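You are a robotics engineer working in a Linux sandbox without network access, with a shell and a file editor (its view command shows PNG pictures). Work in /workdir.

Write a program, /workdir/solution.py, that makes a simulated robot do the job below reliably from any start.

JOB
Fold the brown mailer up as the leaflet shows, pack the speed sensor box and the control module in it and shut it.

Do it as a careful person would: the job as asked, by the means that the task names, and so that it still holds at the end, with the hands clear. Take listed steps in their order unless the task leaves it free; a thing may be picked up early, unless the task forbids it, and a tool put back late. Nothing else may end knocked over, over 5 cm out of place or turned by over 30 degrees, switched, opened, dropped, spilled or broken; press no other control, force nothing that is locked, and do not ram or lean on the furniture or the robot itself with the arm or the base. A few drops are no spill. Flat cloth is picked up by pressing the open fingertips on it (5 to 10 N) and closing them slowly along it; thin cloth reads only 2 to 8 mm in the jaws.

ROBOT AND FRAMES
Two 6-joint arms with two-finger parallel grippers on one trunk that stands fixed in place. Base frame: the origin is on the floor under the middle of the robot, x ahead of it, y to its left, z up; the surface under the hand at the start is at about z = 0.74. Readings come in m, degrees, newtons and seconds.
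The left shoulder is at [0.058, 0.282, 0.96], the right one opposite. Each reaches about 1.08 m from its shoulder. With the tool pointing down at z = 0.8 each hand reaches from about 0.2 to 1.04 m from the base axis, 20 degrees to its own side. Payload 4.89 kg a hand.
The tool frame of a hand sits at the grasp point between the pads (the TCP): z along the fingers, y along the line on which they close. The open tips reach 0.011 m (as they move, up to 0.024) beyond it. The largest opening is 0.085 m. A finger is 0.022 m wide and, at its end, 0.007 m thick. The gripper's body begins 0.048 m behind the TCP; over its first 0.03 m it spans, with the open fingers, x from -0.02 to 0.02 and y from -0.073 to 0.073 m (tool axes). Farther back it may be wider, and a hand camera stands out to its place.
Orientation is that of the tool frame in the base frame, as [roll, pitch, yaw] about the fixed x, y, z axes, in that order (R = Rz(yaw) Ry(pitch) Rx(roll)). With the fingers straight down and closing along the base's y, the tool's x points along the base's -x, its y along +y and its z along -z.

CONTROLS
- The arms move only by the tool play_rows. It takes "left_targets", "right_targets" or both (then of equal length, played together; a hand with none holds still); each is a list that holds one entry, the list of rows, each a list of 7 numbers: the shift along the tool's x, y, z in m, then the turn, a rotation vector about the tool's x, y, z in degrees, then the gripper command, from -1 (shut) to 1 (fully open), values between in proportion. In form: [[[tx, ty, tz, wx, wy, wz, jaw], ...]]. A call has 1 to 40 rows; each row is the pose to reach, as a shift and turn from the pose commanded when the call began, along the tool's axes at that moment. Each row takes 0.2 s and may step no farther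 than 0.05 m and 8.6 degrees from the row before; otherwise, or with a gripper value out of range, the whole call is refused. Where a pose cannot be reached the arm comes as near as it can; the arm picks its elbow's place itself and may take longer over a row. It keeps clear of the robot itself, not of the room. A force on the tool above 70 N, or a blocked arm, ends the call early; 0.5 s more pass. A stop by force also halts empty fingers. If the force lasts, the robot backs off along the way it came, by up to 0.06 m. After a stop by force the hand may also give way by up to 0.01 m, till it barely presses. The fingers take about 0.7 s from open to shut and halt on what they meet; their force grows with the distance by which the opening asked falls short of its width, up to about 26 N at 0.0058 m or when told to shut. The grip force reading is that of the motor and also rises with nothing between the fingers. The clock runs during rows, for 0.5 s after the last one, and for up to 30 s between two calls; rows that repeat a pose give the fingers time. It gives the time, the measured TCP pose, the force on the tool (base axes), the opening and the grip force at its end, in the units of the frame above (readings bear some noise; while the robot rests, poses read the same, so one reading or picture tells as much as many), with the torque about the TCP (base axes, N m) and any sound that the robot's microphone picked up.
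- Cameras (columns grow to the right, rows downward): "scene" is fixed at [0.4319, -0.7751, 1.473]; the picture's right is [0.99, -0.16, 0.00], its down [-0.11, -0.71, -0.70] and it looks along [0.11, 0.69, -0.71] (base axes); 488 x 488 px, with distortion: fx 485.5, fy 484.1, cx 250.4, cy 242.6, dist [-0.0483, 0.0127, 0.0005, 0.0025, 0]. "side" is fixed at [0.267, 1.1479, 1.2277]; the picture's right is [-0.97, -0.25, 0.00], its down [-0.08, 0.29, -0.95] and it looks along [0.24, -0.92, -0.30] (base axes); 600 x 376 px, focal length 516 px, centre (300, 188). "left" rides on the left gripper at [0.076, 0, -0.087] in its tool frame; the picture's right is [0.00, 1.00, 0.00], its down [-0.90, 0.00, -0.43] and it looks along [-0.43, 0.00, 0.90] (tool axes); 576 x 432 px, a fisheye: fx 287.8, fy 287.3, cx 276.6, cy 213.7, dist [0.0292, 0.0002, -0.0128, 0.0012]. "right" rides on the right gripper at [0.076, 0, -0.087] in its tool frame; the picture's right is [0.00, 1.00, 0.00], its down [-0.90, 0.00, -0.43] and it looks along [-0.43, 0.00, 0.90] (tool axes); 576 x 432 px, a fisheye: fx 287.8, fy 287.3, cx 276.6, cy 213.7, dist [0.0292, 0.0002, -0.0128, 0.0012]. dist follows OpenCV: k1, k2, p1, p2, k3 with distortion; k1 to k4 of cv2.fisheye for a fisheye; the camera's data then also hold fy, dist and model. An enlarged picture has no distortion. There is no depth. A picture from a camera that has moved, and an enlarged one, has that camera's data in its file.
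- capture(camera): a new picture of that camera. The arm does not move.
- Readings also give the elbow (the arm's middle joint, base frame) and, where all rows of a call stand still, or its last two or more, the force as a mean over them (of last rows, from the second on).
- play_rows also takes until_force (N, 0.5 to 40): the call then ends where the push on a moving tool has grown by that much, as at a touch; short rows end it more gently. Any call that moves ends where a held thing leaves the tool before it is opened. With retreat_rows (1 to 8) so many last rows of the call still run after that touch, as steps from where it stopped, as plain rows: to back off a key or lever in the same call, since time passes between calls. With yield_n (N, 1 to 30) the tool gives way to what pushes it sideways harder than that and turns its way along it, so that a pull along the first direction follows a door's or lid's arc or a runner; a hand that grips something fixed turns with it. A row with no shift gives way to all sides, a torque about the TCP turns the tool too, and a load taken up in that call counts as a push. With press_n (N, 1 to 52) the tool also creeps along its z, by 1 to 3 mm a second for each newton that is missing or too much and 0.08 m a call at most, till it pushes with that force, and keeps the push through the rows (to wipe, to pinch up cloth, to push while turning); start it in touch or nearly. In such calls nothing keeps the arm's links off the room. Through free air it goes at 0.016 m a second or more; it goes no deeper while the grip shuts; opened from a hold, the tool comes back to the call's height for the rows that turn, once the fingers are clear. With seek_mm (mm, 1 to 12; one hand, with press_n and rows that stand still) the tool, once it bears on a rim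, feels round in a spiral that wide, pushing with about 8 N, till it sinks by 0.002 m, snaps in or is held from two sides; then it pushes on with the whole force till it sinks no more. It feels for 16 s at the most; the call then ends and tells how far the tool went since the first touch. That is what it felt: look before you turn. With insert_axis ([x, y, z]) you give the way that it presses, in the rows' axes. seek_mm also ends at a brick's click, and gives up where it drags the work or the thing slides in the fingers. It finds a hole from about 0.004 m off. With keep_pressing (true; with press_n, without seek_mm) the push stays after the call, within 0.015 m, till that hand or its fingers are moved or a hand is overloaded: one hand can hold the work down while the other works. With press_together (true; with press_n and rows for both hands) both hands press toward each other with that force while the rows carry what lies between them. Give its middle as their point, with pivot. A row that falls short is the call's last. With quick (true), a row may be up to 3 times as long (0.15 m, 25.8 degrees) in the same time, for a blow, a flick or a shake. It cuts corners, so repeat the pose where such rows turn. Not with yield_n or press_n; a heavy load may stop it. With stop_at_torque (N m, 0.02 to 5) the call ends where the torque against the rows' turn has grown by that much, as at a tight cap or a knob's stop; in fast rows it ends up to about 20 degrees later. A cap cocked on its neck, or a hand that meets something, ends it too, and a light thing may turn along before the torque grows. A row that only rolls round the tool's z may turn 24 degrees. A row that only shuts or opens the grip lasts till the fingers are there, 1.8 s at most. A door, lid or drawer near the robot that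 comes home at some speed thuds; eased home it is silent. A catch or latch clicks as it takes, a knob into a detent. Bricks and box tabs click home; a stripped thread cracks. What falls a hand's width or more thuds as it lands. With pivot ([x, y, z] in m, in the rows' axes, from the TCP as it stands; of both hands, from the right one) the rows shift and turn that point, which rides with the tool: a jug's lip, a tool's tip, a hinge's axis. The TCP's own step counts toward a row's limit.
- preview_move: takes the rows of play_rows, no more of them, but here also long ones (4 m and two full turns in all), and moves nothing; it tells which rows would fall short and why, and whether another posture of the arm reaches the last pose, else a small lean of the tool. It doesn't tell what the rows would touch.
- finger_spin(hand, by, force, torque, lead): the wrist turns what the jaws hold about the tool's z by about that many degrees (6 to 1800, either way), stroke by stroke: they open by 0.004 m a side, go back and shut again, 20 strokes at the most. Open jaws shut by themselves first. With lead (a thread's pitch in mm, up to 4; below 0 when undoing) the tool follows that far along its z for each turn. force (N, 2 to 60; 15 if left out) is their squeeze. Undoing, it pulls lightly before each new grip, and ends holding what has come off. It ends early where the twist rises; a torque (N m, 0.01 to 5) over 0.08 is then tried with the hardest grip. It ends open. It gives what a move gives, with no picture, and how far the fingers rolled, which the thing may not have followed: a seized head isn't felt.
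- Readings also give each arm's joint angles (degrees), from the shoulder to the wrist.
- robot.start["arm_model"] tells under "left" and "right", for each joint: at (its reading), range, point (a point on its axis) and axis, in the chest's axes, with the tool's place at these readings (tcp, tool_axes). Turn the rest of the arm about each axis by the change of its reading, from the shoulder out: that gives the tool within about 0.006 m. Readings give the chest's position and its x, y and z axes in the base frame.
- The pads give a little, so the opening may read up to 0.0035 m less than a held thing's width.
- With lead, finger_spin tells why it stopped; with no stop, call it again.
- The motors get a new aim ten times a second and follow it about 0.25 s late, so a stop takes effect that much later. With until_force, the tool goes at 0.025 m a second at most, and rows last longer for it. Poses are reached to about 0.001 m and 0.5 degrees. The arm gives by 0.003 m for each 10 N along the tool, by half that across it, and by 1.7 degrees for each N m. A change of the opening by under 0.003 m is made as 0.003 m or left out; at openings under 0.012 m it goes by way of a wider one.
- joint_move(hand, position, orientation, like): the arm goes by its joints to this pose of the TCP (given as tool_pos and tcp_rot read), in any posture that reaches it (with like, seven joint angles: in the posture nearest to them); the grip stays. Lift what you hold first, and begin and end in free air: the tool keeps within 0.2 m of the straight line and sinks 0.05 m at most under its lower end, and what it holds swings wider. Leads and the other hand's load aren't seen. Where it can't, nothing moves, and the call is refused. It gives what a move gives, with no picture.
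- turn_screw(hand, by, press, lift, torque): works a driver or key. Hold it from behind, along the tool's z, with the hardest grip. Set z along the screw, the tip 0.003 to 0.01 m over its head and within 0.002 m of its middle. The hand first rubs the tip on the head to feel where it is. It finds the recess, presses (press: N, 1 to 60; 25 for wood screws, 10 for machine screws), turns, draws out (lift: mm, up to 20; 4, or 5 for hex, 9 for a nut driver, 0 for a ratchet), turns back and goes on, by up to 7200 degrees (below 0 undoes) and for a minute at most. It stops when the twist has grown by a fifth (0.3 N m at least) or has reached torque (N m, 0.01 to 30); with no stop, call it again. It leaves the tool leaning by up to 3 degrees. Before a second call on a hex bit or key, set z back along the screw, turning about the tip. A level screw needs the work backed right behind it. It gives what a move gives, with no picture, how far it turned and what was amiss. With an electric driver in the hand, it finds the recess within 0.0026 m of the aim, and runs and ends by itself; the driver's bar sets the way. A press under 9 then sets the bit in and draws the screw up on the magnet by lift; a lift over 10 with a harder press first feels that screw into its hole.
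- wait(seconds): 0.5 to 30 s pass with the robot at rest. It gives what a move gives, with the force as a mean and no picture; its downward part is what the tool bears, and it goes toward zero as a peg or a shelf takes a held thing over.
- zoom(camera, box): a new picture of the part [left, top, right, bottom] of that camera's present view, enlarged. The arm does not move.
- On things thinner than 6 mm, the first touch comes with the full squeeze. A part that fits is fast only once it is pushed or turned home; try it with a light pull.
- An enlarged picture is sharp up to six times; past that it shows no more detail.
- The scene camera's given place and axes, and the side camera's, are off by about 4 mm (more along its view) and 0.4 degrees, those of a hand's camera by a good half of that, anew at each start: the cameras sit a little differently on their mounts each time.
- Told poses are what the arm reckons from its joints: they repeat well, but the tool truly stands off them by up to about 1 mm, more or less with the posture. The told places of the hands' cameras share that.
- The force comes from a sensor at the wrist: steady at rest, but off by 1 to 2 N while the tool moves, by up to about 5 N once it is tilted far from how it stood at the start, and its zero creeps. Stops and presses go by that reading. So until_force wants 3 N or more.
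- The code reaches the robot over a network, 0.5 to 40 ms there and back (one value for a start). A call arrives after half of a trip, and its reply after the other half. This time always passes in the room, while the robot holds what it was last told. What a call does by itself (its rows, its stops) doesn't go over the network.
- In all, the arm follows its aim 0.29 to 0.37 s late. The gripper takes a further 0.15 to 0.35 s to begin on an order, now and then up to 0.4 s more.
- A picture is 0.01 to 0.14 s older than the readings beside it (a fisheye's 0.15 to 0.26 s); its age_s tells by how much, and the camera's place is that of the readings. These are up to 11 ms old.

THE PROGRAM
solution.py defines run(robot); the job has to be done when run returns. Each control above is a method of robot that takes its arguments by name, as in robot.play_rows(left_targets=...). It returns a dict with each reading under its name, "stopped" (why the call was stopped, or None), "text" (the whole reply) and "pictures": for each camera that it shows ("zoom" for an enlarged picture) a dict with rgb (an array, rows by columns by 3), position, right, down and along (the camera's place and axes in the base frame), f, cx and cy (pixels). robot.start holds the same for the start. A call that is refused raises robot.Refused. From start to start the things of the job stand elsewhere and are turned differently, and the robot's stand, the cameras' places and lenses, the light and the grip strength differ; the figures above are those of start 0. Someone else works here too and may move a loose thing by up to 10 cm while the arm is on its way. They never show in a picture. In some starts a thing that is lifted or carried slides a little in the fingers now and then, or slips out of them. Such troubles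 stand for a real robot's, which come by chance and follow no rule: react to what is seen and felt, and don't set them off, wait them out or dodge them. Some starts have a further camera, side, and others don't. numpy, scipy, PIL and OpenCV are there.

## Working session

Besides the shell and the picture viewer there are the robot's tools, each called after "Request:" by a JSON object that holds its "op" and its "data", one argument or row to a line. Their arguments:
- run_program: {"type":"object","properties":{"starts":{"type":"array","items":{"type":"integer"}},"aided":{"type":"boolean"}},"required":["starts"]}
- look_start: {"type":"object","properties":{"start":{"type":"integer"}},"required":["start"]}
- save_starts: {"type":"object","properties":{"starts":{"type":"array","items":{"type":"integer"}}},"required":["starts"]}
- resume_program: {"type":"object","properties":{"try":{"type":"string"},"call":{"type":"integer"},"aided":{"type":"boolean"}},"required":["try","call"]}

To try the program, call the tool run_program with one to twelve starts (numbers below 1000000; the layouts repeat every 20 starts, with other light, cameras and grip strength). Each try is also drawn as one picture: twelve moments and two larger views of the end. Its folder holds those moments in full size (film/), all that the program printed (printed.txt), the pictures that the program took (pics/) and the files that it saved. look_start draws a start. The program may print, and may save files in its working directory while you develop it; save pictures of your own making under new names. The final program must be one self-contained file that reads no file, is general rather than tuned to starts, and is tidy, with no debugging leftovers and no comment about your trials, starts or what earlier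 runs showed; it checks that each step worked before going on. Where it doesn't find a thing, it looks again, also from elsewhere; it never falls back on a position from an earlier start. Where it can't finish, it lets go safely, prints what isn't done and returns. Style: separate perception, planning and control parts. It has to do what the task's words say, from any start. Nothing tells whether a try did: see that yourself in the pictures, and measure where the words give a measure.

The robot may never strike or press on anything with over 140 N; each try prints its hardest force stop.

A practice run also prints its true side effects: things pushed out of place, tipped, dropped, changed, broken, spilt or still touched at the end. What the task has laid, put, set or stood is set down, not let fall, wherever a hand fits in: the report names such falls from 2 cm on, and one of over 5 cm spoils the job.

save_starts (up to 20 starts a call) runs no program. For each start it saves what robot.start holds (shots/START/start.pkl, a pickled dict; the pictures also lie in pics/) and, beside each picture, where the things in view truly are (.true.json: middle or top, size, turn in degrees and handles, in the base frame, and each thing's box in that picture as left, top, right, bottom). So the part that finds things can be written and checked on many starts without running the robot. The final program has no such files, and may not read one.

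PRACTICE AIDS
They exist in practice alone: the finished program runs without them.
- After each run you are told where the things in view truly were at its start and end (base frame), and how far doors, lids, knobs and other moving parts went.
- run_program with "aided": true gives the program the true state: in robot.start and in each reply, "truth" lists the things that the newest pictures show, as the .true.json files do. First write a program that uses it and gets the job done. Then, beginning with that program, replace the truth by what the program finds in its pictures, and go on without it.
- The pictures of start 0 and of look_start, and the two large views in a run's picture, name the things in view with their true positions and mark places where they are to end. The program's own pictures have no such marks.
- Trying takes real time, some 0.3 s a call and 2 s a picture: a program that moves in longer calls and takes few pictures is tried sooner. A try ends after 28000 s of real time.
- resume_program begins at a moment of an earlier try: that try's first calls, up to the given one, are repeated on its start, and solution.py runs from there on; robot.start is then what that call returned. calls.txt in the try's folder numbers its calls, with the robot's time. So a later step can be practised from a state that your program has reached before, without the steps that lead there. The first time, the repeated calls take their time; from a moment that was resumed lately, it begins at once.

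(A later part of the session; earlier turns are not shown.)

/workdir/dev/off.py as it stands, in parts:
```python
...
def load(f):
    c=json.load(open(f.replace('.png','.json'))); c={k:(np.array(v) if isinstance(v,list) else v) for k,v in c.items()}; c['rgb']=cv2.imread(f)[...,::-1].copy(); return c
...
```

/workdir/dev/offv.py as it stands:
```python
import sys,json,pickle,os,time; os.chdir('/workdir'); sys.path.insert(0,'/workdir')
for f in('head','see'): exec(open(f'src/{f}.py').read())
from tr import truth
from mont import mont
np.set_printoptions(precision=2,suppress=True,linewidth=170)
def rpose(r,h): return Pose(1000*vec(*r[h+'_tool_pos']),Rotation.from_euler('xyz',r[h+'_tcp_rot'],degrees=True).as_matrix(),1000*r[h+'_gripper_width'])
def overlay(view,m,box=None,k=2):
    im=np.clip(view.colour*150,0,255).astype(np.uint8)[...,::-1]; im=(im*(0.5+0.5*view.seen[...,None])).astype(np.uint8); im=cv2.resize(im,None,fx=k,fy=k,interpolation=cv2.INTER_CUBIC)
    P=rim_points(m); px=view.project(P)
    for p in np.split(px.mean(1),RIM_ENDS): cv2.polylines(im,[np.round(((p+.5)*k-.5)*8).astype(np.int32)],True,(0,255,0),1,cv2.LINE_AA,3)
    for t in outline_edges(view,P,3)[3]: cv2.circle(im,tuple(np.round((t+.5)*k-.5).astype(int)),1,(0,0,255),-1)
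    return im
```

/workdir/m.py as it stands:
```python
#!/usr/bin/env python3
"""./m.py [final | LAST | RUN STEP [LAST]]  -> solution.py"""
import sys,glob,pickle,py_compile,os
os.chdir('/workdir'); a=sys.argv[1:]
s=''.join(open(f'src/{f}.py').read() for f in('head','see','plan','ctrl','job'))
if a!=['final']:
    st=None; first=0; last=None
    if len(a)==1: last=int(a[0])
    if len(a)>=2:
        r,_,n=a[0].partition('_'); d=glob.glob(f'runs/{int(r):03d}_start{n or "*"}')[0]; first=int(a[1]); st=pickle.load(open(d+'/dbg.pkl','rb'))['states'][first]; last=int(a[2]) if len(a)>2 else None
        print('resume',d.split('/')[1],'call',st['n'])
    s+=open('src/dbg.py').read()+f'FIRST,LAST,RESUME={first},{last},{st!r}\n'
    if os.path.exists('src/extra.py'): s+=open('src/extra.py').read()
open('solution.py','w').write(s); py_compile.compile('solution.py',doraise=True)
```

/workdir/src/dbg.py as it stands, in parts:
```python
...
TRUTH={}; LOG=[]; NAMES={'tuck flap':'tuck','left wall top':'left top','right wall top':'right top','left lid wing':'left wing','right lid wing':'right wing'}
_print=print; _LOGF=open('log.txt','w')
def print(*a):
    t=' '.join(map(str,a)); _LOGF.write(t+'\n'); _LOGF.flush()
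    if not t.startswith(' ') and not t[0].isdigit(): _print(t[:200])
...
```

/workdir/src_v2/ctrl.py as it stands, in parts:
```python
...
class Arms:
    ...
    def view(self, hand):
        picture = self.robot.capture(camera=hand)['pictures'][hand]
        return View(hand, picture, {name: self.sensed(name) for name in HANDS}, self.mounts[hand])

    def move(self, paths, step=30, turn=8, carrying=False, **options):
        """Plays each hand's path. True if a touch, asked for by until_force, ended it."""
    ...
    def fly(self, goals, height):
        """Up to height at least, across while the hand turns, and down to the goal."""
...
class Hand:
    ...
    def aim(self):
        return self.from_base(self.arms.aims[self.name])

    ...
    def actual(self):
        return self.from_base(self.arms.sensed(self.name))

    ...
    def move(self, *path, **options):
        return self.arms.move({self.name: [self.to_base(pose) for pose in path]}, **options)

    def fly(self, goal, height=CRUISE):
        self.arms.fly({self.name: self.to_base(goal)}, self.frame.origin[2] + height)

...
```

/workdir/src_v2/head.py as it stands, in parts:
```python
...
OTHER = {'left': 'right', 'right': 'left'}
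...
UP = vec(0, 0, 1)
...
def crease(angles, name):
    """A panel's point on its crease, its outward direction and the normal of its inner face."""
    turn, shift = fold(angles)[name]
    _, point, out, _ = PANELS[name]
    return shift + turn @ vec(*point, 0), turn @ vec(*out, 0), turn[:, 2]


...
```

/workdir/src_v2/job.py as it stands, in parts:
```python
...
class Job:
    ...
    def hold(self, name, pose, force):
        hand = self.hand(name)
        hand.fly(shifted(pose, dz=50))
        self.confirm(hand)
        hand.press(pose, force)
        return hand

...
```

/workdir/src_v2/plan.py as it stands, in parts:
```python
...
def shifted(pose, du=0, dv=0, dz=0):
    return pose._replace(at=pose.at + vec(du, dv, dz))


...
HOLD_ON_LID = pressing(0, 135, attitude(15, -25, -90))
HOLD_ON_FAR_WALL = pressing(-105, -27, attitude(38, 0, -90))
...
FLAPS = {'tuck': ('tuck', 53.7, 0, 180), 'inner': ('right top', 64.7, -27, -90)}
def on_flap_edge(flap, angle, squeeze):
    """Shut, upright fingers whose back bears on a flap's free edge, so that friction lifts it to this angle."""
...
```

```bash
cd /workdir && cat > src/extra.py <<'E'
def pry(self, flap, side):
    name = flap if flap == 'tuck' else f'{side} inner'
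    holder = self.hold(OTHER[side], HOLD_ON_LID if flap == 'tuck' else HOLD_ON_FAR_WALL, 28)
    hand, out = self.hand(side), crease({}, FLAPS[flap][0])[1]
    beside = on_flap_edge(flap, 0, -8)
    aside = shifted(beside, 120, -60, 80) if flap == 'tuck' else shifted(beside, dz=80)
    hand.fly(aside, 90)
    for sq in (5,8):
        hand.move(shifted(beside, dz=30))
        hand.move(shifted(beside, dz=3.5), step=9)
        hand.move(shifted(beside, dz=-2.8), step=0.8)
        table = hand.actual.at[2] - beside.at[2]
        hand.move(*(shifted(on_flap_edge(flap, 0, squeeze), dz=table - 2.5) for squeeze in (-8, sq-1)), step=2)
        rim = out * ((hand.actual.at - on_flap_edge(flap, 0, 0).at) @ out)
        _print('sq',sq,'table',round(table,1),'rim',rim,hand.force,holder.force)
        for angle in (0,2.5,5,8,12,16,20,26,33):
            hand.move(shifted(on_flap_edge(flap, angle, sq), *rim[:2], table - 2.5 * max(0, 1 - angle / 5)))
            self.arms.view('left')
            _print(angle,hand.actual.at-hand.aim.at,hand.force,holder.force,[(k,TRUTH[k]['now']) for k in ('tuck','lid') if TRUTH[k]['n']==self.arms.robot.n])
        hand.move(*(shifted(hand.aim, *(out + 0.3 * UP) * distance) for distance in (5, 10, 20, 30)))
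    raise Unfinished
Job.pry=pry
Job.retreat=lambda s:None
E
./m.py 46_9 3 4
```

```text
resume 046_start9 call 78
```

Request:
{"op": "resume_program", "data": {
  "try": "046_start9",
  "call": 80,
  "aided": true
}}

```text
start 9: the program ran to its end; ended at 128 s after 3 calls; force stops 2, the hardest at 118 N; side effects: none; picture: runs/047_start9/film.png
truly, at the start (base frame, m): brown mailer middle [0.55, 0.042, 0.741], turned -129.0 degrees; speed sensor box middle [0.412, 0.322, 0.749], turned -169.0 degrees; brown mailer inside top [0.553, 0.039, 0.743], turned -129.0 degrees; control module middle [0.455, -0.3, 0.749], turned 27.0 degrees; brown mailer right lid wing middle [0.613, -0.137, 0.741], turned to 0.0 degrees (shut 90.0, open 0.0); brown mailer right back ear middle [0.544, -0.092, 0.741], turned to 0.0 degrees (shut 90.0, open 0.0); brown mailer right inner wall middle [0.433, -0.101, 0.741], turned to -0.0 degrees (shut 90.0, open 0.0); brown mailer right wall top middle [0.454, -0.076, 0.741], turned to -0.0 degrees (shut 90.0, open 0.0); brown mailer right outer wall middle [0.475, -0.05, 0.741], turned to -0.0 degrees (shut 90.0, open 0.0); brown mailer left inner wall middle [0.667, 0.184, 0.741], turned to -0.0 degrees (shut 90.0, open 0.0); brown mailer lid middle [0.675, -0.06, 0.741], turned to -0.0 degrees (shut 90.0, open 0.0); brown mailer left front ear middle [0.556, 0.176, 0.741], turned to -0.0 degrees (shut 90.0, open 0.0); brown mailer left wall top middle [0.646, 0.159, 0.741], turned to -0.0 degrees (shut 90.0, open 0.0); brown mailer tuck flap middle [0.734, -0.109, 0.741], turned to -0.0 degrees (shut 90.0, open 0.0); brown mailer left outer wall middle [0.625, 0.134, 0.741], turned to -0.0 degrees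 (shut 90.0, open 0.0); brown mailer back wall middle [0.613, -0.01, 0.741], turned to -0.0 degrees (shut 90.0, open 0.0)
truly, at the end (base frame, m): brown mailer middle [0.4, 0.0, 0.742], turned -91.0 degrees; speed sensor box middle [0.533, 0.386, 0.749], turned -169.0 degrees; brown mailer inside top [0.404, 0.0, 0.743], turned -91.0 degrees; control module middle [0.451, -0.386, 0.749], turned 27.0 degrees; brown mailer right lid wing middle [0.56, -0.1, 0.742], turned to 0.0 degrees (shut 90.0, open 0.0); brown mailer right back ear middle [0.479, -0.108, 0.742], turned to 0.0 degrees (shut 90.0, open 0.0); brown mailer tuck flap middle [0.637, -0.002, 0.741], turned to 0.0 degrees (shut 90.0, open 0.0); brown mailer lid middle [0.561, -0.001, 0.742], turned to -0.0 degrees (shut 90.0, open 0.0); brown mailer right inner wall middle [0.398, -0.184, 0.742], turned to 0.0 degrees (shut 90.0, open 0.0); brown mailer right wall top middle [0.398, -0.152, 0.742], turned to 0.1 degrees (shut 90.0, open 0.0); brown mailer back wall middle [0.481, 0.0, 0.742], turned to 0.0 degrees (shut 90.0, open 0.0); brown mailer right outer wall middle [0.398, -0.118, 0.741], turned to -0.0 degrees (shut 90.0, open 0.0); brown mailer right front ear middle [0.319, -0.106, 0.742], turned to 0.0 degrees (shut 90.0, open 0.0); brown mailer left lid wing middle [0.562, 0.098, 0.742], turned to 0.0 degrees (shut 90.0, open 0.0); leaflet middle [0.942, -0.071, 0.873], turned -99.0 degrees; brown mailer left back ear middle [0.481, 0.107, 0.742], turned to 0.1 degrees (shut 90.0, open 0.0)
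truly, parts that move: brown mailer right lid wing turns from 90 (shut) to 0 (open) degrees: 0 at the start, 0 to 0 on the way, 0 at the end; brown mailer right back ear turns from 90 (shut) to 0 (open) degrees: 0 at the start, 0 to 0 on the way, 0 at the end; brown mailer right inner wall turns from 90 (shut) to 0 (open) degrees: -0 at the start, -0 to -0 on the way, 0 at the end; brown mailer right wall top turns from 90 (shut) to 0 (open) degrees: -0 at the start, -0 to 0.1 on the way, 0.1 at the end; brown mailer right outer wall turns from 90 (shut) to 0 (open) degrees: -0 at the start, -0 to -0 on the way, -0 at the end; brown mailer left inner wall turns from 90 (shut) to 0 (open) degrees: -0 at the start, -0 to -0 on the way, 0 at the end; brown mailer lid turns from 90 (shut) to 0 (open) degrees: -0 at the start, -0 to -0 on the way, -0 at the end; brown mailer left front ear turns from 90 (shut) to 0 (open) degrees: -0 at the start, -0 to 0.1 on the way, 0.1 at the end
Trouble while trying to raise the tuck flap off the table: a move ended early (stopped in row 9 (left hand): the force on the tool passed its limit at 118 N (the readings are from after the stop); the
Trouble while trying to raise the tuck flap off the table: a move ended early (stopped in row 8 (right hand): the force on the tool passed its limit at 84 N (the readings are from after the stop) (han
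Trouble while trying to raise the tuck flap off the table: a move ended early (the left hand fell short).
Not done: raise the tuck flap off the table.
```

Request:
{"op": "resume_program", "data": {
  "try": "046_start9",
  "call": 78,
  "aided": true
}}

```text
start 9: the program ran to its end; ended at 165 s after 53 calls; force stops 0; side effects: wj mailer lid is still touched; picture: runs/048_start9/film.png
truly, at the start (base frame, m): brown mailer middle [0.55, 0.042, 0.741], turned -129.0 degrees; speed sensor box middle [0.412, 0.322, 0.749], turned -169.0 degrees; brown mailer inside top [0.553, 0.039, 0.743], turned -129.0 degrees; control module middle [0.455, -0.3, 0.749], turned 27.0 degrees; brown mailer right lid wing middle [0.613, -0.137, 0.741], turned to 0.0 degrees (shut 90.0, open 0.0); brown mailer right back ear middle [0.544, -0.092, 0.741], turned to 0.0 degrees (shut 90.0, open 0.0); brown mailer right inner wall middle [0.433, -0.101, 0.741], turned to -0.0 degrees (shut 90.0, open 0.0); brown mailer right wall top middle [0.454, -0.076, 0.741], turned to -0.0 degrees (shut 90.0, open 0.0); brown mailer right outer wall middle [0.475, -0.05, 0.741], turned to -0.0 degrees (shut 90.0, open 0.0); brown mailer left inner wall middle [0.667, 0.184, 0.741], turned to -0.0 degrees (shut 90.0, open 0.0); brown mailer lid middle [0.675, -0.06, 0.741], turned to -0.0 degrees (shut 90.0, open 0.0); brown mailer left front ear middle [0.556, 0.176, 0.741], turned to -0.0 degrees (shut 90.0, open 0.0); brown mailer left wall top middle [0.646, 0.159, 0.741], turned to -0.0 degrees (shut 90.0, open 0.0); brown mailer tuck flap middle [0.734, -0.109, 0.741], turned to -0.0 degrees (shut 90.0, open 0.0); brown mailer left outer wall middle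 [0.625, 0.134, 0.741], turned to -0.0 degrees (shut 90.0, open 0.0); brown mailer back wall middle [0.613, -0.01, 0.741], turned to -0.0 degrees (shut 90.0, open 0.0)
truly, at the end (base frame, m): brown mailer middle [0.399, 0.0, 0.742], turned -91.0 degrees; speed sensor box middle [0.533, 0.386, 0.749], turned -169.0 degrees; brown mailer inside top [0.403, 0.0, 0.743], turned -91.0 degrees; control module middle [0.451, -0.386, 0.749], turned 27.0 degrees; brown mailer lid middle [0.561, -0.001, 0.741], turned to 0.0 degrees (shut 90.0, open 0.0); brown mailer back wall middle [0.481, -0.001, 0.741], turned to -0.0 degrees (shut 90.0, open 0.0); brown mailer tuck flap middle [0.636, -0.002, 0.747], turned to 12.0 degrees (shut 90.0, open 0.0); brown mailer left lid wing middle [0.562, 0.097, 0.742], turned to 0.1 degrees (shut 90.0, open 0.0); brown mailer right lid wing middle [0.56, -0.1, 0.742], turned to 0.1 degrees (shut 90.0, open 0.0); brown mailer left back ear middle [0.48, 0.107, 0.742], turned to 0.1 degrees (shut 90.0, open 0.0); brown mailer right back ear middle [0.478, -0.108, 0.742], turned to 0.1 degrees (shut 90.0, open 0.0); brown mailer left outer wall middle [0.4, 0.119, 0.742], turned to 0.0 degrees (shut 90.0, open 0.0); brown mailer right outer wall middle [0.398, -0.118, 0.742], turned to -0.0 degrees (shut 90.0, open 0.0); brown mailer left wall top middle [0.401, 0.152, 0.742], turned to 0.0 degrees (shut 90.0, open 0.0); brown mailer right wall top middle [0.398, -0.152, 0.742], turned to 0.1 degrees (shut 90.0, open 0.0); brown mailer front wall middle [0.318, 0.001, 0.742], turned to 0.0 degrees (shut 90.0, open 0.0)
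truly, parts that move: brown mailer right lid wing turns from 90 (shut) to 0 (open) degrees: 0 at the start, 0 to 0.1 on the way, 0.1 at the end; brown mailer right back ear turns from 90 (shut) to 0 (open) degrees: 0 at the start, 0 to 0.1 on the way, 0.1 at the end; brown mailer right inner wall turns from 90 (shut) to 0 (open) degrees: -0 at the start, -0 to -0 on the way, 0 at the end; brown mailer right wall top turns from 90 (shut) to 0 (open) degrees: -0 at the start, -0 to 0.1 on the way, 0.1 at the end; brown mailer right outer wall turns from 90 (shut) to 0 (open) degrees: -0 at the start, -0 to -0 on the way, -0 at the end; brown mailer left inner wall turns from 90 (shut) to 0 (open) degrees: -0 at the start, -0 to -0 on the way, 0 at the end; brown mailer lid turns from 90 (shut) to 0 (open) degrees: -0 at the start, -0 to -0 on the way, 0 at the end; brown mailer left front ear turns from 90 (shut) to 0 (open) degrees: -0 at the start, -0 to 0.1 on the way, 0.1 at the end
sq 5 table 0.1 rim [-0.  -0.6 -0. ] [0.6 5.1 2.8] [ 3.2 -3.6 25.8]
0 [0.5 4.7 2.5] [0.4 7.1 2.2] [ 3.  -3.5 25.9] [('tuck', -0.0), ('lid', 0.0)]
2.5 [0.6 4.3 1.9] [-0.7  7.7  0. ] [ 3.  -3.6 25.5] [('tuck', 3.0), ('lid', 0.0)]
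5 [0.4 4.  1.2] [-0.2  8.3 -0.2] [ 3.3 -3.9 25.7] [('tuck', 6.0), ('lid', 0.0)]
8 [0.5 3.9 0.9] [-0.6  7.8 -0.5] [ 2.7 -3.5 25.4] [('tuck', 8.3), ('lid', 0.0)]
12 [0.8 3.9 0.4] [-0.9  8.  -0.7] [ 3.1 -3.9 25.3] [('tuck', 11.5), ('lid', 0.0)]
16 [0.5 3.8 0.7] [-1.1  7.4 -1.5] [ 3.1 -3.7 25.7] [('tuck', 15.3), ('lid', 0.0)]
20 [0.7 4.  0.6] [ 0.   6.4 -1. ] [ 3.4 -3.9 25.8] [('tuck', 17.7), ('lid', 0.0)]
26 [0.1 1.5 1.3] [0.7 0.9 0.1] [ 3.1 -3.4 25.4] [('tuck', 2.3), ('lid', 0.0)]
33 [0.2 1.4 1.8] [ 0.8 -0.8  0.5] [ 3.3 -2.9 25.5] [('tuck', 2.3), ('lid', 0.0)]
sq 8 table 0.3 rim [-0.  -1.2 -0. ] [-0.5 13.6  0.5] [ 2.8 -3.6 25.8]
0 [0.7 7.4 3.6] [ 0.2 17.1  1.1] [ 2.7 -6.8 26.3] [('tuck', 3.5), ('lid', 0.0)]
2.5 [0.5 6.8 3.4] [ 0.6 16.8  0.7] [ 2.8 -7.  26.5] [('tuck', 6.6), ('lid', 0.0)]
5 [0.6 6.4 2.9] [ 1.  15.8  0.5] [ 2.5 -6.7 26.4] [('tuck', 9.8), ('lid', 0.0)]
8 [0.9 6.4 2.2] [-0.4 13.9  0.4] [ 2.1 -6.  25.9] [('tuck', 11.8), ('lid', 0.0)]
12 [0.7 5.4 2.7] [-0.3 12.1 -0.9] [ 2.1 -6.4 26.3] [('tuck', 15.8), ('lid', 0.0)]
16 [0.8 5.4 2. ] [ 0.5 10.8 -0.8] [ 2.6 -6.7 26. ] [('tuck', 18.8), ('lid', 0.0)]
20 [0.8 5.  2.5] [-0.3 10.7 -0.1] [ 2.5 -6.7 26.1] [('tuck', 23.3), ('lid', 0.0)]
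26 [0.9 4.8 2.2] [ 2.  10.1  0.5] [ 2.2 -6.1 25.9] [('tuck', 28.2), ('lid', 0.0)]
33 [0.5 4.4 2.1] [1.9 7.6 1.5] [ 2.7 -6.1 25.7] [('tuck', 34.2), ('lid', 0.0)]
Not done: raise the tuck flap off the table.
```

```bash
cd /workdir && rm src/extra.py; python - <<'E'
import pickle
d=pickle.load(open('/workdir/runs/046_start9/dbg.pkl','rb'))
for L in d['log']:
    t=L['truth']; print(L['n'],{k:(t[k].get('now',0),t[k]['n']) for k in ('tuck','lid') if k in t})
E
cat dev/looks.py; for s in 0 2 4 5 7 8; do echo == $s; grep -E "^\s+\[.*look.*(tuck=|inner=)" runs/046_start$s/log.txt | head -3 | grep -oE "(tuck|Rinner|Linner)=[0-9/]+" | tr '\n' ' '; grep -E "^[0-9]+ " runs/046_start$s/log.txt | grep -oE "F=[0-9]+" | tr '\n' ' '; grep -c NOTE runs/046_start$s/log.txt; grep -E '!|confirm' runs/046_start$s/log.txt | cut -c1-170 | head -4; done
```

```text
48 {'tuck': (-0.0, 31), 'lid': (0.0, 48)}
64 {'tuck': (-0.0, 31), 'lid': (0.0, 55)}
96 {'tuck': (12.0, 93), 'lid': (0.0, 93)}
99 {'tuck': (12.0, 93), 'lid': (0.0, 93)}
117 {'tuck': (12.9, 114), 'lid': (0.0, 114)}
120 {'tuck': (12.9, 114), 'lid': (0.0, 114)}
138 {'tuck': (13.0, 135), 'lid': (0.0, 135)}
exec(open('/workdir/dev/offv.py').read())
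for f in('plan','ctrl','job'): exec(open(f'src/{f}.py').read())
import glob
def captures(run):
    """call number -> picture path"""
    calls=[int(l.split()[0]) for l in open(f'runs/{run}/calls.txt') if l.split()[-1]=='capture']
    pics=sorted(p for p in glob.glob(f'runs/{run}/pics/*.png') if not os.path.basename(p).startswith('000') and 'zoom' not in p)
    pics.sort(key=lambda p:int(os.path.basename(p).split('_')[0]))
    return dict(zip(calls[::-1],pics[::-1]))
def load_view(path,poses,mounts):
    d=json.load(open(path[:-4]+'.json')); d['rgb']=cv2.imread(path)[...,::-1].copy(); h=path.split('_')[-1][:-4]
    return View(h,d,{k:Pose(*v) for k,v in poses.items()},mounts[h])
def looks(run):
    C=captures(run)
    for L in pickle.load(open(f'runs/{run}/dbg.pkl','rb'))['log']:
        n=L.get('last',L['n'])
        L['views']=lambda L=L,n=n:[load_view(C[k],L['poses'],L['mounts']) for k in(n-1,n)]
        L['guess']=Mailer(Frame(*L['mailer'][:2]),{**L['mailer'][2],**(L['expected'] or {})})
        L['true']={k:v['now'] for k,v in L['truth'].items() if 'now' in v and v['n']>n-2 and k in PANELS}
        yield L
def sh(n): return n.replace('left ','L').replace('right ','R').replace('front ear','fe').replace('back ear','be')
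def estimate(L):
    V=L['views'](); return recognise_mailer(L['guess'],V,L['unsettled']),V
== 0
tuck=24 Rinner=20/22 Linner=21/24 F=2 F=13 F=2 F=26 F=27 F=27 F=34 F=39 F=42 F=4 F=2 F=35 F=35 F=3 F=3 F=2 F=3 F=25 12
== 2
tuck=25 Rinner=22/24 Linner=22/24 F=1 F=13 F=2 F=26 F=25 F=27 F=32 F=43 F=43 F=2 F=2 F=36 F=48 F=4 F=2 F=2 F=6 F=22 7
  [267] pinch at [-1.2 -0.6] -0.3  err [0.  0.1] 0.2 back=90/89 Linner=90/98!
  [286] look at [0.4 2.2] -0.0 mis 0.007 err [0.4 1.2] -0.0 front=93 back=90 Linner=90/98! Router=92/90 Rtop=88/90 Rinner=90/90
  [291] pinch at [0.  1.7] 0.5  err [0.  0.4] 0.4 back=90/89 Linner=90/98!
  [300] look at [0.4 2.8] -0.3 mis 0.000 err [0.4 1.8] -0.3 lid=-41/-41 Ltop=90/81! Linner=90/98!
== 4
tuck=24 Rinner=23/24 Linner=23/24 F=2 F=12 F=4 F=26 F=27 F=25 F=33 F=39 F=41 F=4 F=3 F=42 F=37 F=4 F=4 F=4 F=7 F=20 5
== 5
tuck=24 Rinner=23/25 Linner=23/24 F=2 F=10 F=2 F=25 F=27 F=28 F=29 F=39 F=42 F=3 F=3 F=26 F=44 F=3 F=2 F=3 F=7 F=20 8
  [351] look at [-6.5  4.1] -3.4 mis 0.000 err [-0.5  0.1] -0.2 lid=92 tuck=88 Rwing=112/103!
== 7
tuck=25 Rinner=23/25 Linner=22/24 F=3 F=14 F=2 F=28 F=28 F=29 F=35 F=39 F=47 F=3 F=2 F=37 F=38 F=3 F=2 F=3 F=6 F=19 5
== 8
tuck=24 Rinner=24/25 Linner=23/26 F=2 F=14 F=3 F=28 F=28 F=28 F=34 F=40 F=44 F=4 F=2 F=41 F=48 F=4 F=2 F=2 F=6 F=21 7
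  [294] pinch at [-1.   0.8] -0.4  err [ 1.  -0.5] 0.7 back=90/89 Rinner=90/98!
  [303] look at [-0.6  1.7] -0.8 mis 0.000 err [1.1 0.8] -0.2 lid=-41/-40 Rtop=90/81! Rinner=90/98!
  [320] look at [-0.8  1.6] -0.9 mis 0.000 err [0.9 0.7] -0.2 Rtop=90/81! Rinner=90/98!
  [337] look at [-0.6  1.6] -0.9 mis 0.000 err [1.1 0.6] -0.2 Rtop=90/81! Rinner=90/98!
```

```bash
cd /workdir; wc -l src/*.py; cat src/job.py
```

```text
  184 src/ctrl.py
   74 src/dbg.py
  147 src/head.py
  490 src/job.py
  349 src/plan.py
  306 src/see.py
 1550 total


# ======================================================================================
# The job
# ======================================================================================

SURVEYS = (((500, 220, 28), (500, 220, 0)), ((560, 400, 20), (600, 140, -10)))
OVER_FOLD = 160


class Unfinished(Exception):
    """A step failed for good."""


def expect(condition, complaint):
    if not condition:
        raise Trouble(complaint)


class Job:
    def __init__(self, robot):
        self.arms = Arms(robot)
        self.height = TABLE_HEIGHT
        self.edge = self.station = self.mailer = None
        self.places, self.views, self.unsettled, self.packed = {}, [], {}, []
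        self.doubt = 0

    def agenda(self):
        """(what, how, arguments) in the leaflet's order."""
        return [
            ('find the mailer and the things to pack', self.survey),
            ("lay the blank straight at the table's edge", self.place_blank),
            ('measure the cameras against the blank', self.calibrate),
            ('raise the tuck flap off the table', self.pry, 'tuck', 'right'),
            *((f'raise the {side} inner wall off the table', self.pry, 'inner', side) for side in ('right', 'left')),
            ('raise the lid off the table', self.lift_lid),
            ('fold the front wall up', self.fold_front),
            ('fold the back wall up', self.fold_back),
            *((f'fold the {side} ears in', self.fold_ears, side) for side in ('right', 'left')),
            *((f'roll the {side} side wall and lock its tab', self.lock_side, side) for side in HANDS),
            ('bend the lid back', self.bend_lid_back),
            *((f'pack the {item.name}', self.pack, item) for item in ITEMS),
            ('fold the wings and the tuck flap', self.fold_lid_flaps),
            ('shut the lid', self.shut),
        ]

    # ---- Hands and eyes

    def hand(self, name, frame=None):
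        """A hand in the mailer's frame, or in a frame where the mailer is to be."""
        return Hand(self.arms, name, frame or self.mailer.frame, name == 'left')

    def free_hand(self, name):
        """A hand in the table's frame."""
        return Hand(self.arms, name, Frame(UP * self.height, 0), False)

    def stand(self, pose):
        """The hands go to a pose at the station and to its mirror image."""
        self.arms.fly({name: self.hand(name, self.station).to_base(pose) for name in HANDS}, self.height + CRUISE)

    def views_from(self, pose):
        self.stand(pose)
        return [self.arms.view(name) for name in HANDS]

    def look(self, expected=None):
        """Both hands stand back and the model is fitted afresh, with the creases that were worked on."""
        self.views = self.views_from(watch_pose())
        guess = Mailer(self.mailer.frame, {**self.mailer.angles, **(expected or {})})
        mailer = recognise_mailer(guess, self.views, self.unsettled)
        self.doubt = misfit(mailer, self.views)
        expect(self.doubt < 0.1, 'the mailer does not look as it should')
        self.mailer, self.unsettled = mailer, {}
        return mailer.angles

    def confirm(self, hand):
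        """Before hand touches the mailer, the other hand checks that it still lies where it did."""
        expect(misfit(self.mailer, [self.arms.view(OTHER[hand.name])]) < self.doubt + 0.04, 'the mailer has been moved')

    def hold(self, name, pose, force):
        hand = self.hand(name)
        hand.fly(shifted(pose, dz=50))
        self.confirm(hand)
        hand.press(pose, force)
        return hand

    def pinch_front(self, name, station):
        """Takes the front wall and slides the mailer to station, where the other hand looks how it came to lie."""
        hand, pose = self.hand(name), pinch_on_front(48 if self.packed else 32)
        hand.fly(backed(pose, 70))
        self.confirm(hand)
        hand.move(pose, step=12)
        expect(1 < hand.close() < 6, 'the front wall is not between the fingers')
        self.station = station
        self.unsettled = {'front': (60, 100), 'back': (35, 100)}
        self.mailer = Mailer(self.mailer.frame, {**self.mailer.angles, 'front': 90})
        if not lies_at(self.mailer.frame, station, 2):
            hand = self.hand(name, station)
            hand.move(opened(pose, 0), step=10, turn=3, carrying=True)
            self.mailer = Mailer(station, self.mailer.angles)
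            self.hand(OTHER[name], station).fly(watch_pose())
        views = [self.arms.view(OTHER[name])]
        self.mailer = fit_folds(self.mailer, views, {'back': self.unsettled['back']})
        expect(misfit(self.mailer, views) < self.doubt + 0.04, 'the mailer did not follow the fingers')
        return hand

    def hold_tray(self, name):
        return self.pinch_front(name, station_for_tray(self.edge, self.height))

    @staticmethod
    def let_go(hand):
        hand.release(44)
        hand.move(backed(hand.aim, 80), step=20)

    def bring(self, station, slack):
        """If the mailer lies off station, it is slid there by its front wall."""
        if not lies_at(self.mailer.frame, station, slack):
            self.let_go(self.pinch_front('left', station))
            self.look()

    def retreat(self):
        """Each hand that is near the table opens a little and draws back along its fingers."""
        for name in HANDS:
            hand = self.free_hand(name)
            if hand.actual.at[2] < 220:
                hand.release(min(WIDE_OPEN, hand.actual.gap + 12))
                try:
                    hand.move(backed(hand.aim, 20), step=5)
                    hand.move(backed(hand.aim, 60), step=20)
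                except Trouble:
                    hand.move(shifted(hand.aim, 0.1 * (500 - hand.aim.at[0]), dz=60), step=10)

    # ---- Finding things and making room

    def survey(self):
        views = []
        for poses in SURVEYS:
            for pose in poses:
                self.arms.fly({name: self.free_hand(name).to_base(survey_pose(name, *pose)) for name in HANDS},
                              self.height + CRUISE)
                views += [self.arms.view(name) for name in HANDS]
            self.edge = self.edge or find_table_edge(views, self.height)
            if self.edge is None:
                continue
            self.station = self.station or station_at_edge(self.edge, self.height)
            middle = vec(self.edge + 180, 0, self.height)
            for item in ITEMS:
                if item not in self.packed:
                    self.places[item] = find_item_on_table(item, views, self.edge, self.height)
            if self.mailer is None:
                blank = fit_mailer(search_mailer(Mailer(Frame(middle, 0), {}), views, 260, np.arange(0, 360, 4)), views)
                self.mailer = blank if misfit(blank, views) < 0.1 else None
            if self.mailer and all(self.places.values()):
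                self.views = views
                return
        raise Trouble('not everything is in sight')

    def place_blank(self, slack=1):
        for _ in range(10):
            route = blank_route(self.mailer.frame, self.station, self.edge)
            in_the_way = [item for item in ITEMS if is_in_the_way(self.places[item].origin, route)]
            if in_the_way:
                self.park(in_the_way[0], route)
            elif lies_at(self.mailer.frame, self.station, slack):
                return
            else:
                self.drag(route)
        raise Trouble('the blank does not come to its place')

    def drag(self, route):
        paths, end = drag_paths(route, self.edge)
        self.stand(watch_pose())
        for name in HANDS:
            hand = self.free_hand(name)
            hand.fly(shifted(paths[name][0], dz=50))
            if name == HANDS[0]:
                self.confirm(hand)
            depth = hand.press(paths[name][0], 10)
            paths[name] = [hand.to_base(shifted(pose, dz=-depth)) for pose in paths[name]]
        self.arms.move(paths, step=15)
        self.arms.move({name: [shifted(path[-1], dz=height) for height in (4, 8, 12, 40)] for name, path in paths.items()})
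        self.mailer = Mailer(end, self.mailer.angles)
        self.look()

    def calibrate(self):
        views = [view for pose in (*calibration_poses(), watch_pose()) for view in self.views_from(pose)]
        self.mailer = fit_mailer(self.mailer, views, mounts=self.arms.mounts)
        expect(misfit(self.mailer, views) < 0.02, 'the pictures of the blank disagree')

    # ---- The items

    def pick(self, item):
        """Takes an item from the table, after a close look, and lifts it just clear."""
        for _ in range(4):
            if self.places[item] is None:
                self.survey()
            place = self.places[item]
            hand = self.free_hand('left' if place.origin[1] > 0 else 'right')
            easy = -135 * SIDE[hand.name]
            grip = over_item(place.origin - UP * self.height, easy + wrapped(place.yaw - easy, 180), item.width)
            if np.linalg.norm((hand.aim.at - grip.at)[:2]) < 15 and hand.aim.at[2] < 160:
                break
            hand.fly(opened(shifted(grip, dz=110), WIDE_OPEN))
            self.places[item] = find_item(item, [self.arms.view(hand.name)], place.origin, 120)
        else:
            raise Trouble(f'the {item.name} does not keep its place')
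        grip = opened(grip, item.width + 26)
        hand.move(shifted(grip, dz=35))
        expect(not hand.move(grip, step=5, until_force=8), f'the fingers met something beside the {item.name}')
        expect(abs(hand.close(item.width - 5) - item.width) < 3.5, f'the {item.name} is not in the fingers')
        hand.move(shifted(hand.aim, dz=12), step=6, carrying=True)
        return hand

    def park(self, item, route):
        spots = [spot for spot in parking_places(self.places[item].origin, route, self.edge)
                 if is_bare_table(self.views, vec(*spot[:2], self.height), 55)]
        spot = (spots or parking_places(self.places[item].origin, route, self.edge))[0]
        hand = self.pick(item)
        hand.move(hand.aim._replace(at=vec(*spot[:2], hand.aim.at[2])), step=20, carrying=True)
        self.set_down(hand, item)

    def set_down(self, hand, item):
        hand.move(shifted(hand.aim, dz=-12), step=4, until_force=5)
        spot = vec(*hand.to_base(hand.aim).at[:2], self.height + item.height)
        hand.release(item.width + 26)
        hand.move(opened(shifted(hand.aim, dz=110), WIDE_OPEN))
        self.places[item] = find_item(item, [self.arms.view(hand.name)], spot, 120)
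        expect(self.places[item], f'the {item.name} is not where it was set down')
        hand.move(shifted(hand.aim, dz=CRUISE - hand.aim.at[2]))

    def pack(self, item):
        self.bring(station_for_tray(self.edge, self.height), 8)
        top = CARD + sum(other.height for other in self.packed) + item.height
        hand = self.hand(self.pick(item).name)
        inside, above, beside = packing_poses(item, top)
        try:
            self.put_in(hand, item, inside, above, beside)
        except Slipped:
            print(f'The {item.name} slipped from the fingers.')
            hand.move(shifted(hand.aim, dz=40), step=10)
        hand.fly(opened(shifted(above, dz=55), WIDE_OPEN), 0 if abs(hand.aim.at[0]) < 20 else CRUISE)
        found = find_item(item, [self.arms.view(hand.name)], self.mailer.frame.to_base(UP * top), 45)
        expect(found, f'the {item.name} is not in the mailer')
        self.packed.append(item)
        self.look()

    def put_in(self, hand, item, inside, above, beside):
        """Carries the item low to the mailer and over its side. If it can't go in, it is set down beside it."""
        low = shifted(beside, dz=hand.aim.at[2] - beside.at[2])
        hand.move(low, step=25, carrying=True)
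        try:
            self.confirm(hand)
        except Trouble:
            self.set_down(hand, item)
            raise
        hand.move(beside, above, step=25, carrying=True)
        hand.move(inside, step=5, until_force=10, carrying=True)
        if hand.actual.at[2] > inside.at[2] + 12:
            hand.move(above, beside, low, step=20, carrying=True)
            self.set_down(hand, item)
            raise Trouble(f'the {item.name} does not go in')
        hand.release(item.width + 5)
        hand.move(opened(above, item.width + 5), step=20)

    # ---- Folding

    def pry(self, flap, side):
        name = flap if flap == 'tuck' else f'{side} inner'
        if self.mailer.angles.get(name, 0) > 14:
            return
        self.place_blank(slack=2.5)
        holder = self.hold(OTHER[side], HOLD_ON_LID if flap == 'tuck' else HOLD_ON_FAR_WALL, 28)
        hand, out = self.hand(side), crease({}, FLAPS[flap][0])[1]
        beside = on_flap_edge(flap, 0, -8)
        aside = shifted(beside, 120, -60, 80) if flap == 'tuck' else shifted(beside, dz=80)
        hand.fly(aside, 90)
        hand.move(shifted(beside, dz=30))
        hand.move(shifted(beside, dz=3.5), step=9)
        hand.move(shifted(beside, dz=-2.8), step=0.8)
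        table = hand.actual.at[2] - beside.at[2]
        hand.move(*(shifted(on_flap_edge(flap, 0, squeeze), dz=table - 2.5) for squeeze in (-8, 4)), step=2)
        rim = out * ((hand.actual.at - on_flap_edge(flap, 0, 0).at) @ out)
        self.unsettled = {name: (0, 60)}
        hand.move(*(shifted(on_flap_edge(flap, angle, 5), *rim[:2], table - 2.5 * max(0, 1 - angle / 5))
                    for angle in steps(0, 60 if flap == 'tuck' else 65, 5)))
        hand.move(*(shifted(hand.aim, *(out + 0.3 * UP) * distance) for distance in (5, 10, 20, 30)), aside)
        holder.lift_off()
        expect(self.look({name: 25})[name] > 14, 'the flap stayed down')

    def lift_lid(self):
        if self.mailer.angles.get('back', 0) > 35:
            return
        self.place_blank(slack=2.5)
        holder, hand = self.hold('left', HOLD_FOR_LIFT, 34), self.hand('right')
        path = lid_lift_path(108)
        first = path[0][1]
        hand.fly(shifted(first, du=25, dz=25))
        hand.move(shifted(first, du=22, dz=3), shifted(first, du=18), step=5)
        self.unsettled = {'back': (0, 90), 'lid': (-10, 50), 'tuck': (10, 70)}
        hand.move(*(pose for _, pose in path), step=15)
        hand.move(*(pose for angle, pose in path[::-1] if angle >= 45))
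        hand.move(shifted(hand.aim, 90, 20, 10))
        holder.lift_off()
        expect(self.look({'back': 50, 'lid': 3, 'tuck': 31})['back'] > 35, 'the lid stayed down')

    @staticmethod
    def over_fold(hand, name, pose_at):
        """From 140 degrees on, pushes until the wall, felt by the fingertips, is bent far enough to rest upright."""
        told = 140
        for _ in range(6):
            lacking = OVER_FOLD - wall_angle_at(name, opened(hand.actual, 0))
            if lacking < 1.5 or told >= 185:
                break
            further = min(told + min(15, 1.1 * lacking), 185)
            hand.move(*map(pose_at, steps(told, further, 1.5)[1:]))
            told = further
        hand.move(*map(pose_at, steps(told, 108, 5)))
        return lacking < 8

    def fold_front(self):
        first = self.mailer.angles.get('front', 0) - 15
        if first < 0:
            self.place_blank(slack=2)
        elif first > 50:
            self.bring(self.station, 3)
        holder, hand, first = self.hold('left', HOLD_ON_BASE, 42), self.hand('right'), max(first, 0)
        hand.fly(shifted(on_front(first), dv=-10, dz=30))
        hand.move(shifted(on_front(first), dv=-8), on_front(first), step=5)
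        self.unsettled = {'front': (0, 120), 'left front ear': (-60, 10), 'right front ear': (-60, 10)}
        hand.move(*map(on_front, steps(first, 140, 4)))
        bent = self.over_fold(hand, 'front', on_front)
        hand.move(*map(on_front, steps(108, 75, 5)))
        hand.move(shifted(hand.aim, dv=-10, dz=60))
        holder.lift_off()
        angles = self.look({'front': 85, 'left front ear': -30, 'right front ear': -30})
        expect(bent and angles['front'] > 65, 'the front wall does not stay up')

    def fold_back(self):
        self.bring(station_for_back(self.edge, self.height), 2)
        holder, hand = self.hold('left', HOLD_ON_SIDE_FLAP, 44), self.hand('right')
        first = min(self.mailer.angles['back'] - 8, 75)
        hand.fly(shifted(on_back(first), 220, 30, 20))
        hand.move(shifted(on_back(first), 60, 40, 10), on_back(first))
        self.unsettled = {'back': (40, 120), 'front': (60, 100), 'left back ear': (-60, 10), 'right back ear': (-60, 10)}
        hand.move(*map(on_back, np.r_[steps(first, 88, 4), steps(90, 108, 2), steps(112, 140, 4)]))
        bent = self.over_fold(hand, 'back', on_back)
        hand.move(shifted(hand.aim, dv=70, dz=10))
        holder.lift_off()
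        angles = self.look({'back': 88, 'lid': 0, 'left back ear': -27, 'right back ear': -27})
        expect(bent and angles['back'] > 68, 'the back wall does not stay up')

    def fold_ears(self, side):
        holder, hand = self.hold_tray(OTHER[side]), self.hand(side)
        names = [f'{side} back ear', f'{side} front ear']
        self.unsettled.update({name: (-40, 100) for name in names})
        for wall, last, entry in (('back', 165, (70, 20, 35)), ('front', 160, (0, -10, 40))):
            path = ear_path(wall, last)
            hand.fly(shifted(path[0][1], *entry), 190)
            hand.move(path[0][1], step=15)
            expect(not hand.move(*(pose for _, pose in path), until_force=9), 'an ear jams')
            hand.move(*(pose for angle, pose in path[::-1] if angle > 62))
            hand.move(backed(hand.aim, 70))
        self.let_go(holder)
        angles = self.look({'back': 78, 'front': 86, **dict.fromkeys(names, 82)})
        expect(min(angles[name] for name in names) > 55, 'an ear still stands out')

    def stand_back_wall(self, hand):
        first = self.mailer.angles['back'] - 15
        hand.fly(shifted(behind_lid(first), du=150))
        hand.move(*map(behind_lid, steps(first, 98, 5)))
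        hand.move(behind_lid(78), shifted(behind_lid(78), du=150))

    def lock_side(self, side):
        if self.mailer.angles.get(f'{side} outer', 0) > 82:
            return
        holder, hand = self.hold_tray(OTHER[side]), self.hand(side)
        if self.mailer.angles['back'] < 84:
            self.stand_back_wall(hand)
        path, clicks = side_path(), self.arms.clicks
        hand.fly(shifted(path[0], du=20, dz=40), 170)
        hand.move(shifted(path[0], du=15, dz=6), step=15)
        hand.move(path[0], step=5)
        self.unsettled.update({f'{side} outer': (0, 95), f'{side} top': (0, 100), f'{side} inner': (10, 110)})
        hand.move(*path, step=15)
        hand.move(on_ridge(28, 15, 82), on_ridge(38, 13, 70), step=8, turn=5)
        hand.move(on_ridge(38, 13, 54), step=3)
        hand.close()
        hand.move(on_ridge(38, 0, 46), step=2)
        for height in steps(44, 38, 2):
            if self.arms.clicks > clicks or hand.force[2] > 52:
                break
            hand.move(on_ridge(38, 0, height), step=2)
        hand.move(on_ridge(38, 0, 62), step=4)
        hand.release(30)
        hand.move(backed(hand.aim, 90))
        self.let_go(holder)
        locked = {name: angle for name, angle in TRAY.items() if name.startswith(side)}
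        expect(self.look({'back': 88, 'front': 90, **locked})[f'{side} outer'] > 82, 'the side wall sprang open')

    def bend_lid_back(self):
        holder, hand = self.hold_tray('left'), self.hand('right')
        first = self.mailer.angles['back'] - 90 + self.mailer.angles['lid'] + 10
        hand.fly(shifted(before_lid(first), du=110, dz=20))
        self.unsettled = {'lid': (-70, 20)}
        hand.move(*map(before_lid, steps(first, -86, 6)))
        hand.move(*map(before_lid, steps(-80, -25, 8)))
        hand.move(shifted(hand.aim, du=110, dz=20))
        self.let_go(holder)
        expect(self.look({**TRAY, 'lid': -41})['lid'] < -25, 'the lid is still over the box')

    def fold_lid_flaps(self):
        self.bring(station_for_tray(self.edge, self.height), 8)
        lid = self.mailer.angles['lid']
        left, right, path = self.hand('left'), self.hand('right'), wing_path(lid)
        left.fly(backed(across_lid(lid, 44), 100))
        self.confirm(left)
        right.fly(backed(path[0][1], 70))
        left.move(across_lid(lid, 44), step=15)
        expect(1 < left.close() < 12, 'the lid is not between the fingers')
        self.unsettled = {'lid': (-70, 0), 'tuck': (20, 100), 'left wing': (0, 130), 'right wing': (0, 130)}
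        self.squeeze_wing(right, lid, path)
        left.release(44)
        left.move(backed(left.aim, 85), backed(path[0][1], 60))
        self.squeeze_wing(left, lid, path)
        self.leave_wing(right, path)
        right.fly(backed(on_tuck(lid, 5), 40), 220)
        right.move(*(on_tuck(lid, angle) for angle in np.r_[steps(5, 122, 7), steps(115, 40, 10)]))
        right.move(shifted(right.aim, du=100, dz=30))
        self.leave_wing(left, path)
        angles = self.look({'tuck': 59, 'left wing': 103, 'right wing': 103})
        expect(min(angles['left wing'], angles['right wing']) > 88 and angles['tuck'] > 45, 'a flap of the lid sprang back')

    @staticmethod
    def squeeze_wing(hand, lid, path):
        hand.move(path[0][1], step=20)
        hand.move(*(pose for _, pose in path))
        hand.move(across_lid(lid, 6, 1.5), across_lid(lid, 0, 1.5), step=4)

    @staticmethod
    def leave_wing(hand, path):
        hand.release(path[-1][1].gap)
        hand.move(*(pose for angle, pose in path[::-1] if angle > 70))
        hand.move(backed(hand.aim, 80))

    def shut(self):
        self.bring(station_for_tray(self.edge, self.height), 8)
        holder, hand = self.hold('left', hold_on_side_wall(), 20), self.hand('right')
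        path = shut_path(self.mailer.angles['lid'] - 17)
        hand.fly(shifted(path[0], dz=70))
        hand.move(path[0], step=20)
        self.unsettled = {'lid': (-40, 95), 'tuck': (40, 110)}
        hand.move(*path[1:16])
        hand.move(*path[16:], step=12, turn=4)
        hand.move(shifted(path[-1], dz=-4), step=2)
        hand.move(shifted(path[-1], dz=70), step=10)
        holder.lift_off()
        angles = self.look({'lid': 91, 'tuck': 88})
        expect(angles['lid'] > 85 and angles['tuck'] > 78, 'the lid is not shut')

    # ---- The whole

    def attempt(self, what, how, *arguments):
        """Does a step; after trouble the hands draw back, look again and try it anew."""
        for tries in range(3):
            try:
                if tries:
                    self.retreat()
                    if self.mailer:
                        self.look()
                return how(*arguments)
            except Trouble as trouble:
                print(f'Trouble while trying to {what}: {trouble}.')
        raise Unfinished

    def run(self):
        remaining = self.agenda()
        try:
            while remaining:
                self.attempt(*remaining[0])
                remaining.pop(0)
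            print('The mailer is folded, packed and shut.')
        except Unfinished:
            try:
                self.retreat()
            except Trouble as trouble:
                print(f'The hands could not draw back fully: {trouble}.')
            print('Not done: ' + '; '.join(what for what, *_ in remaining) + '.')


def run(robot):
    Job(robot).run()
```

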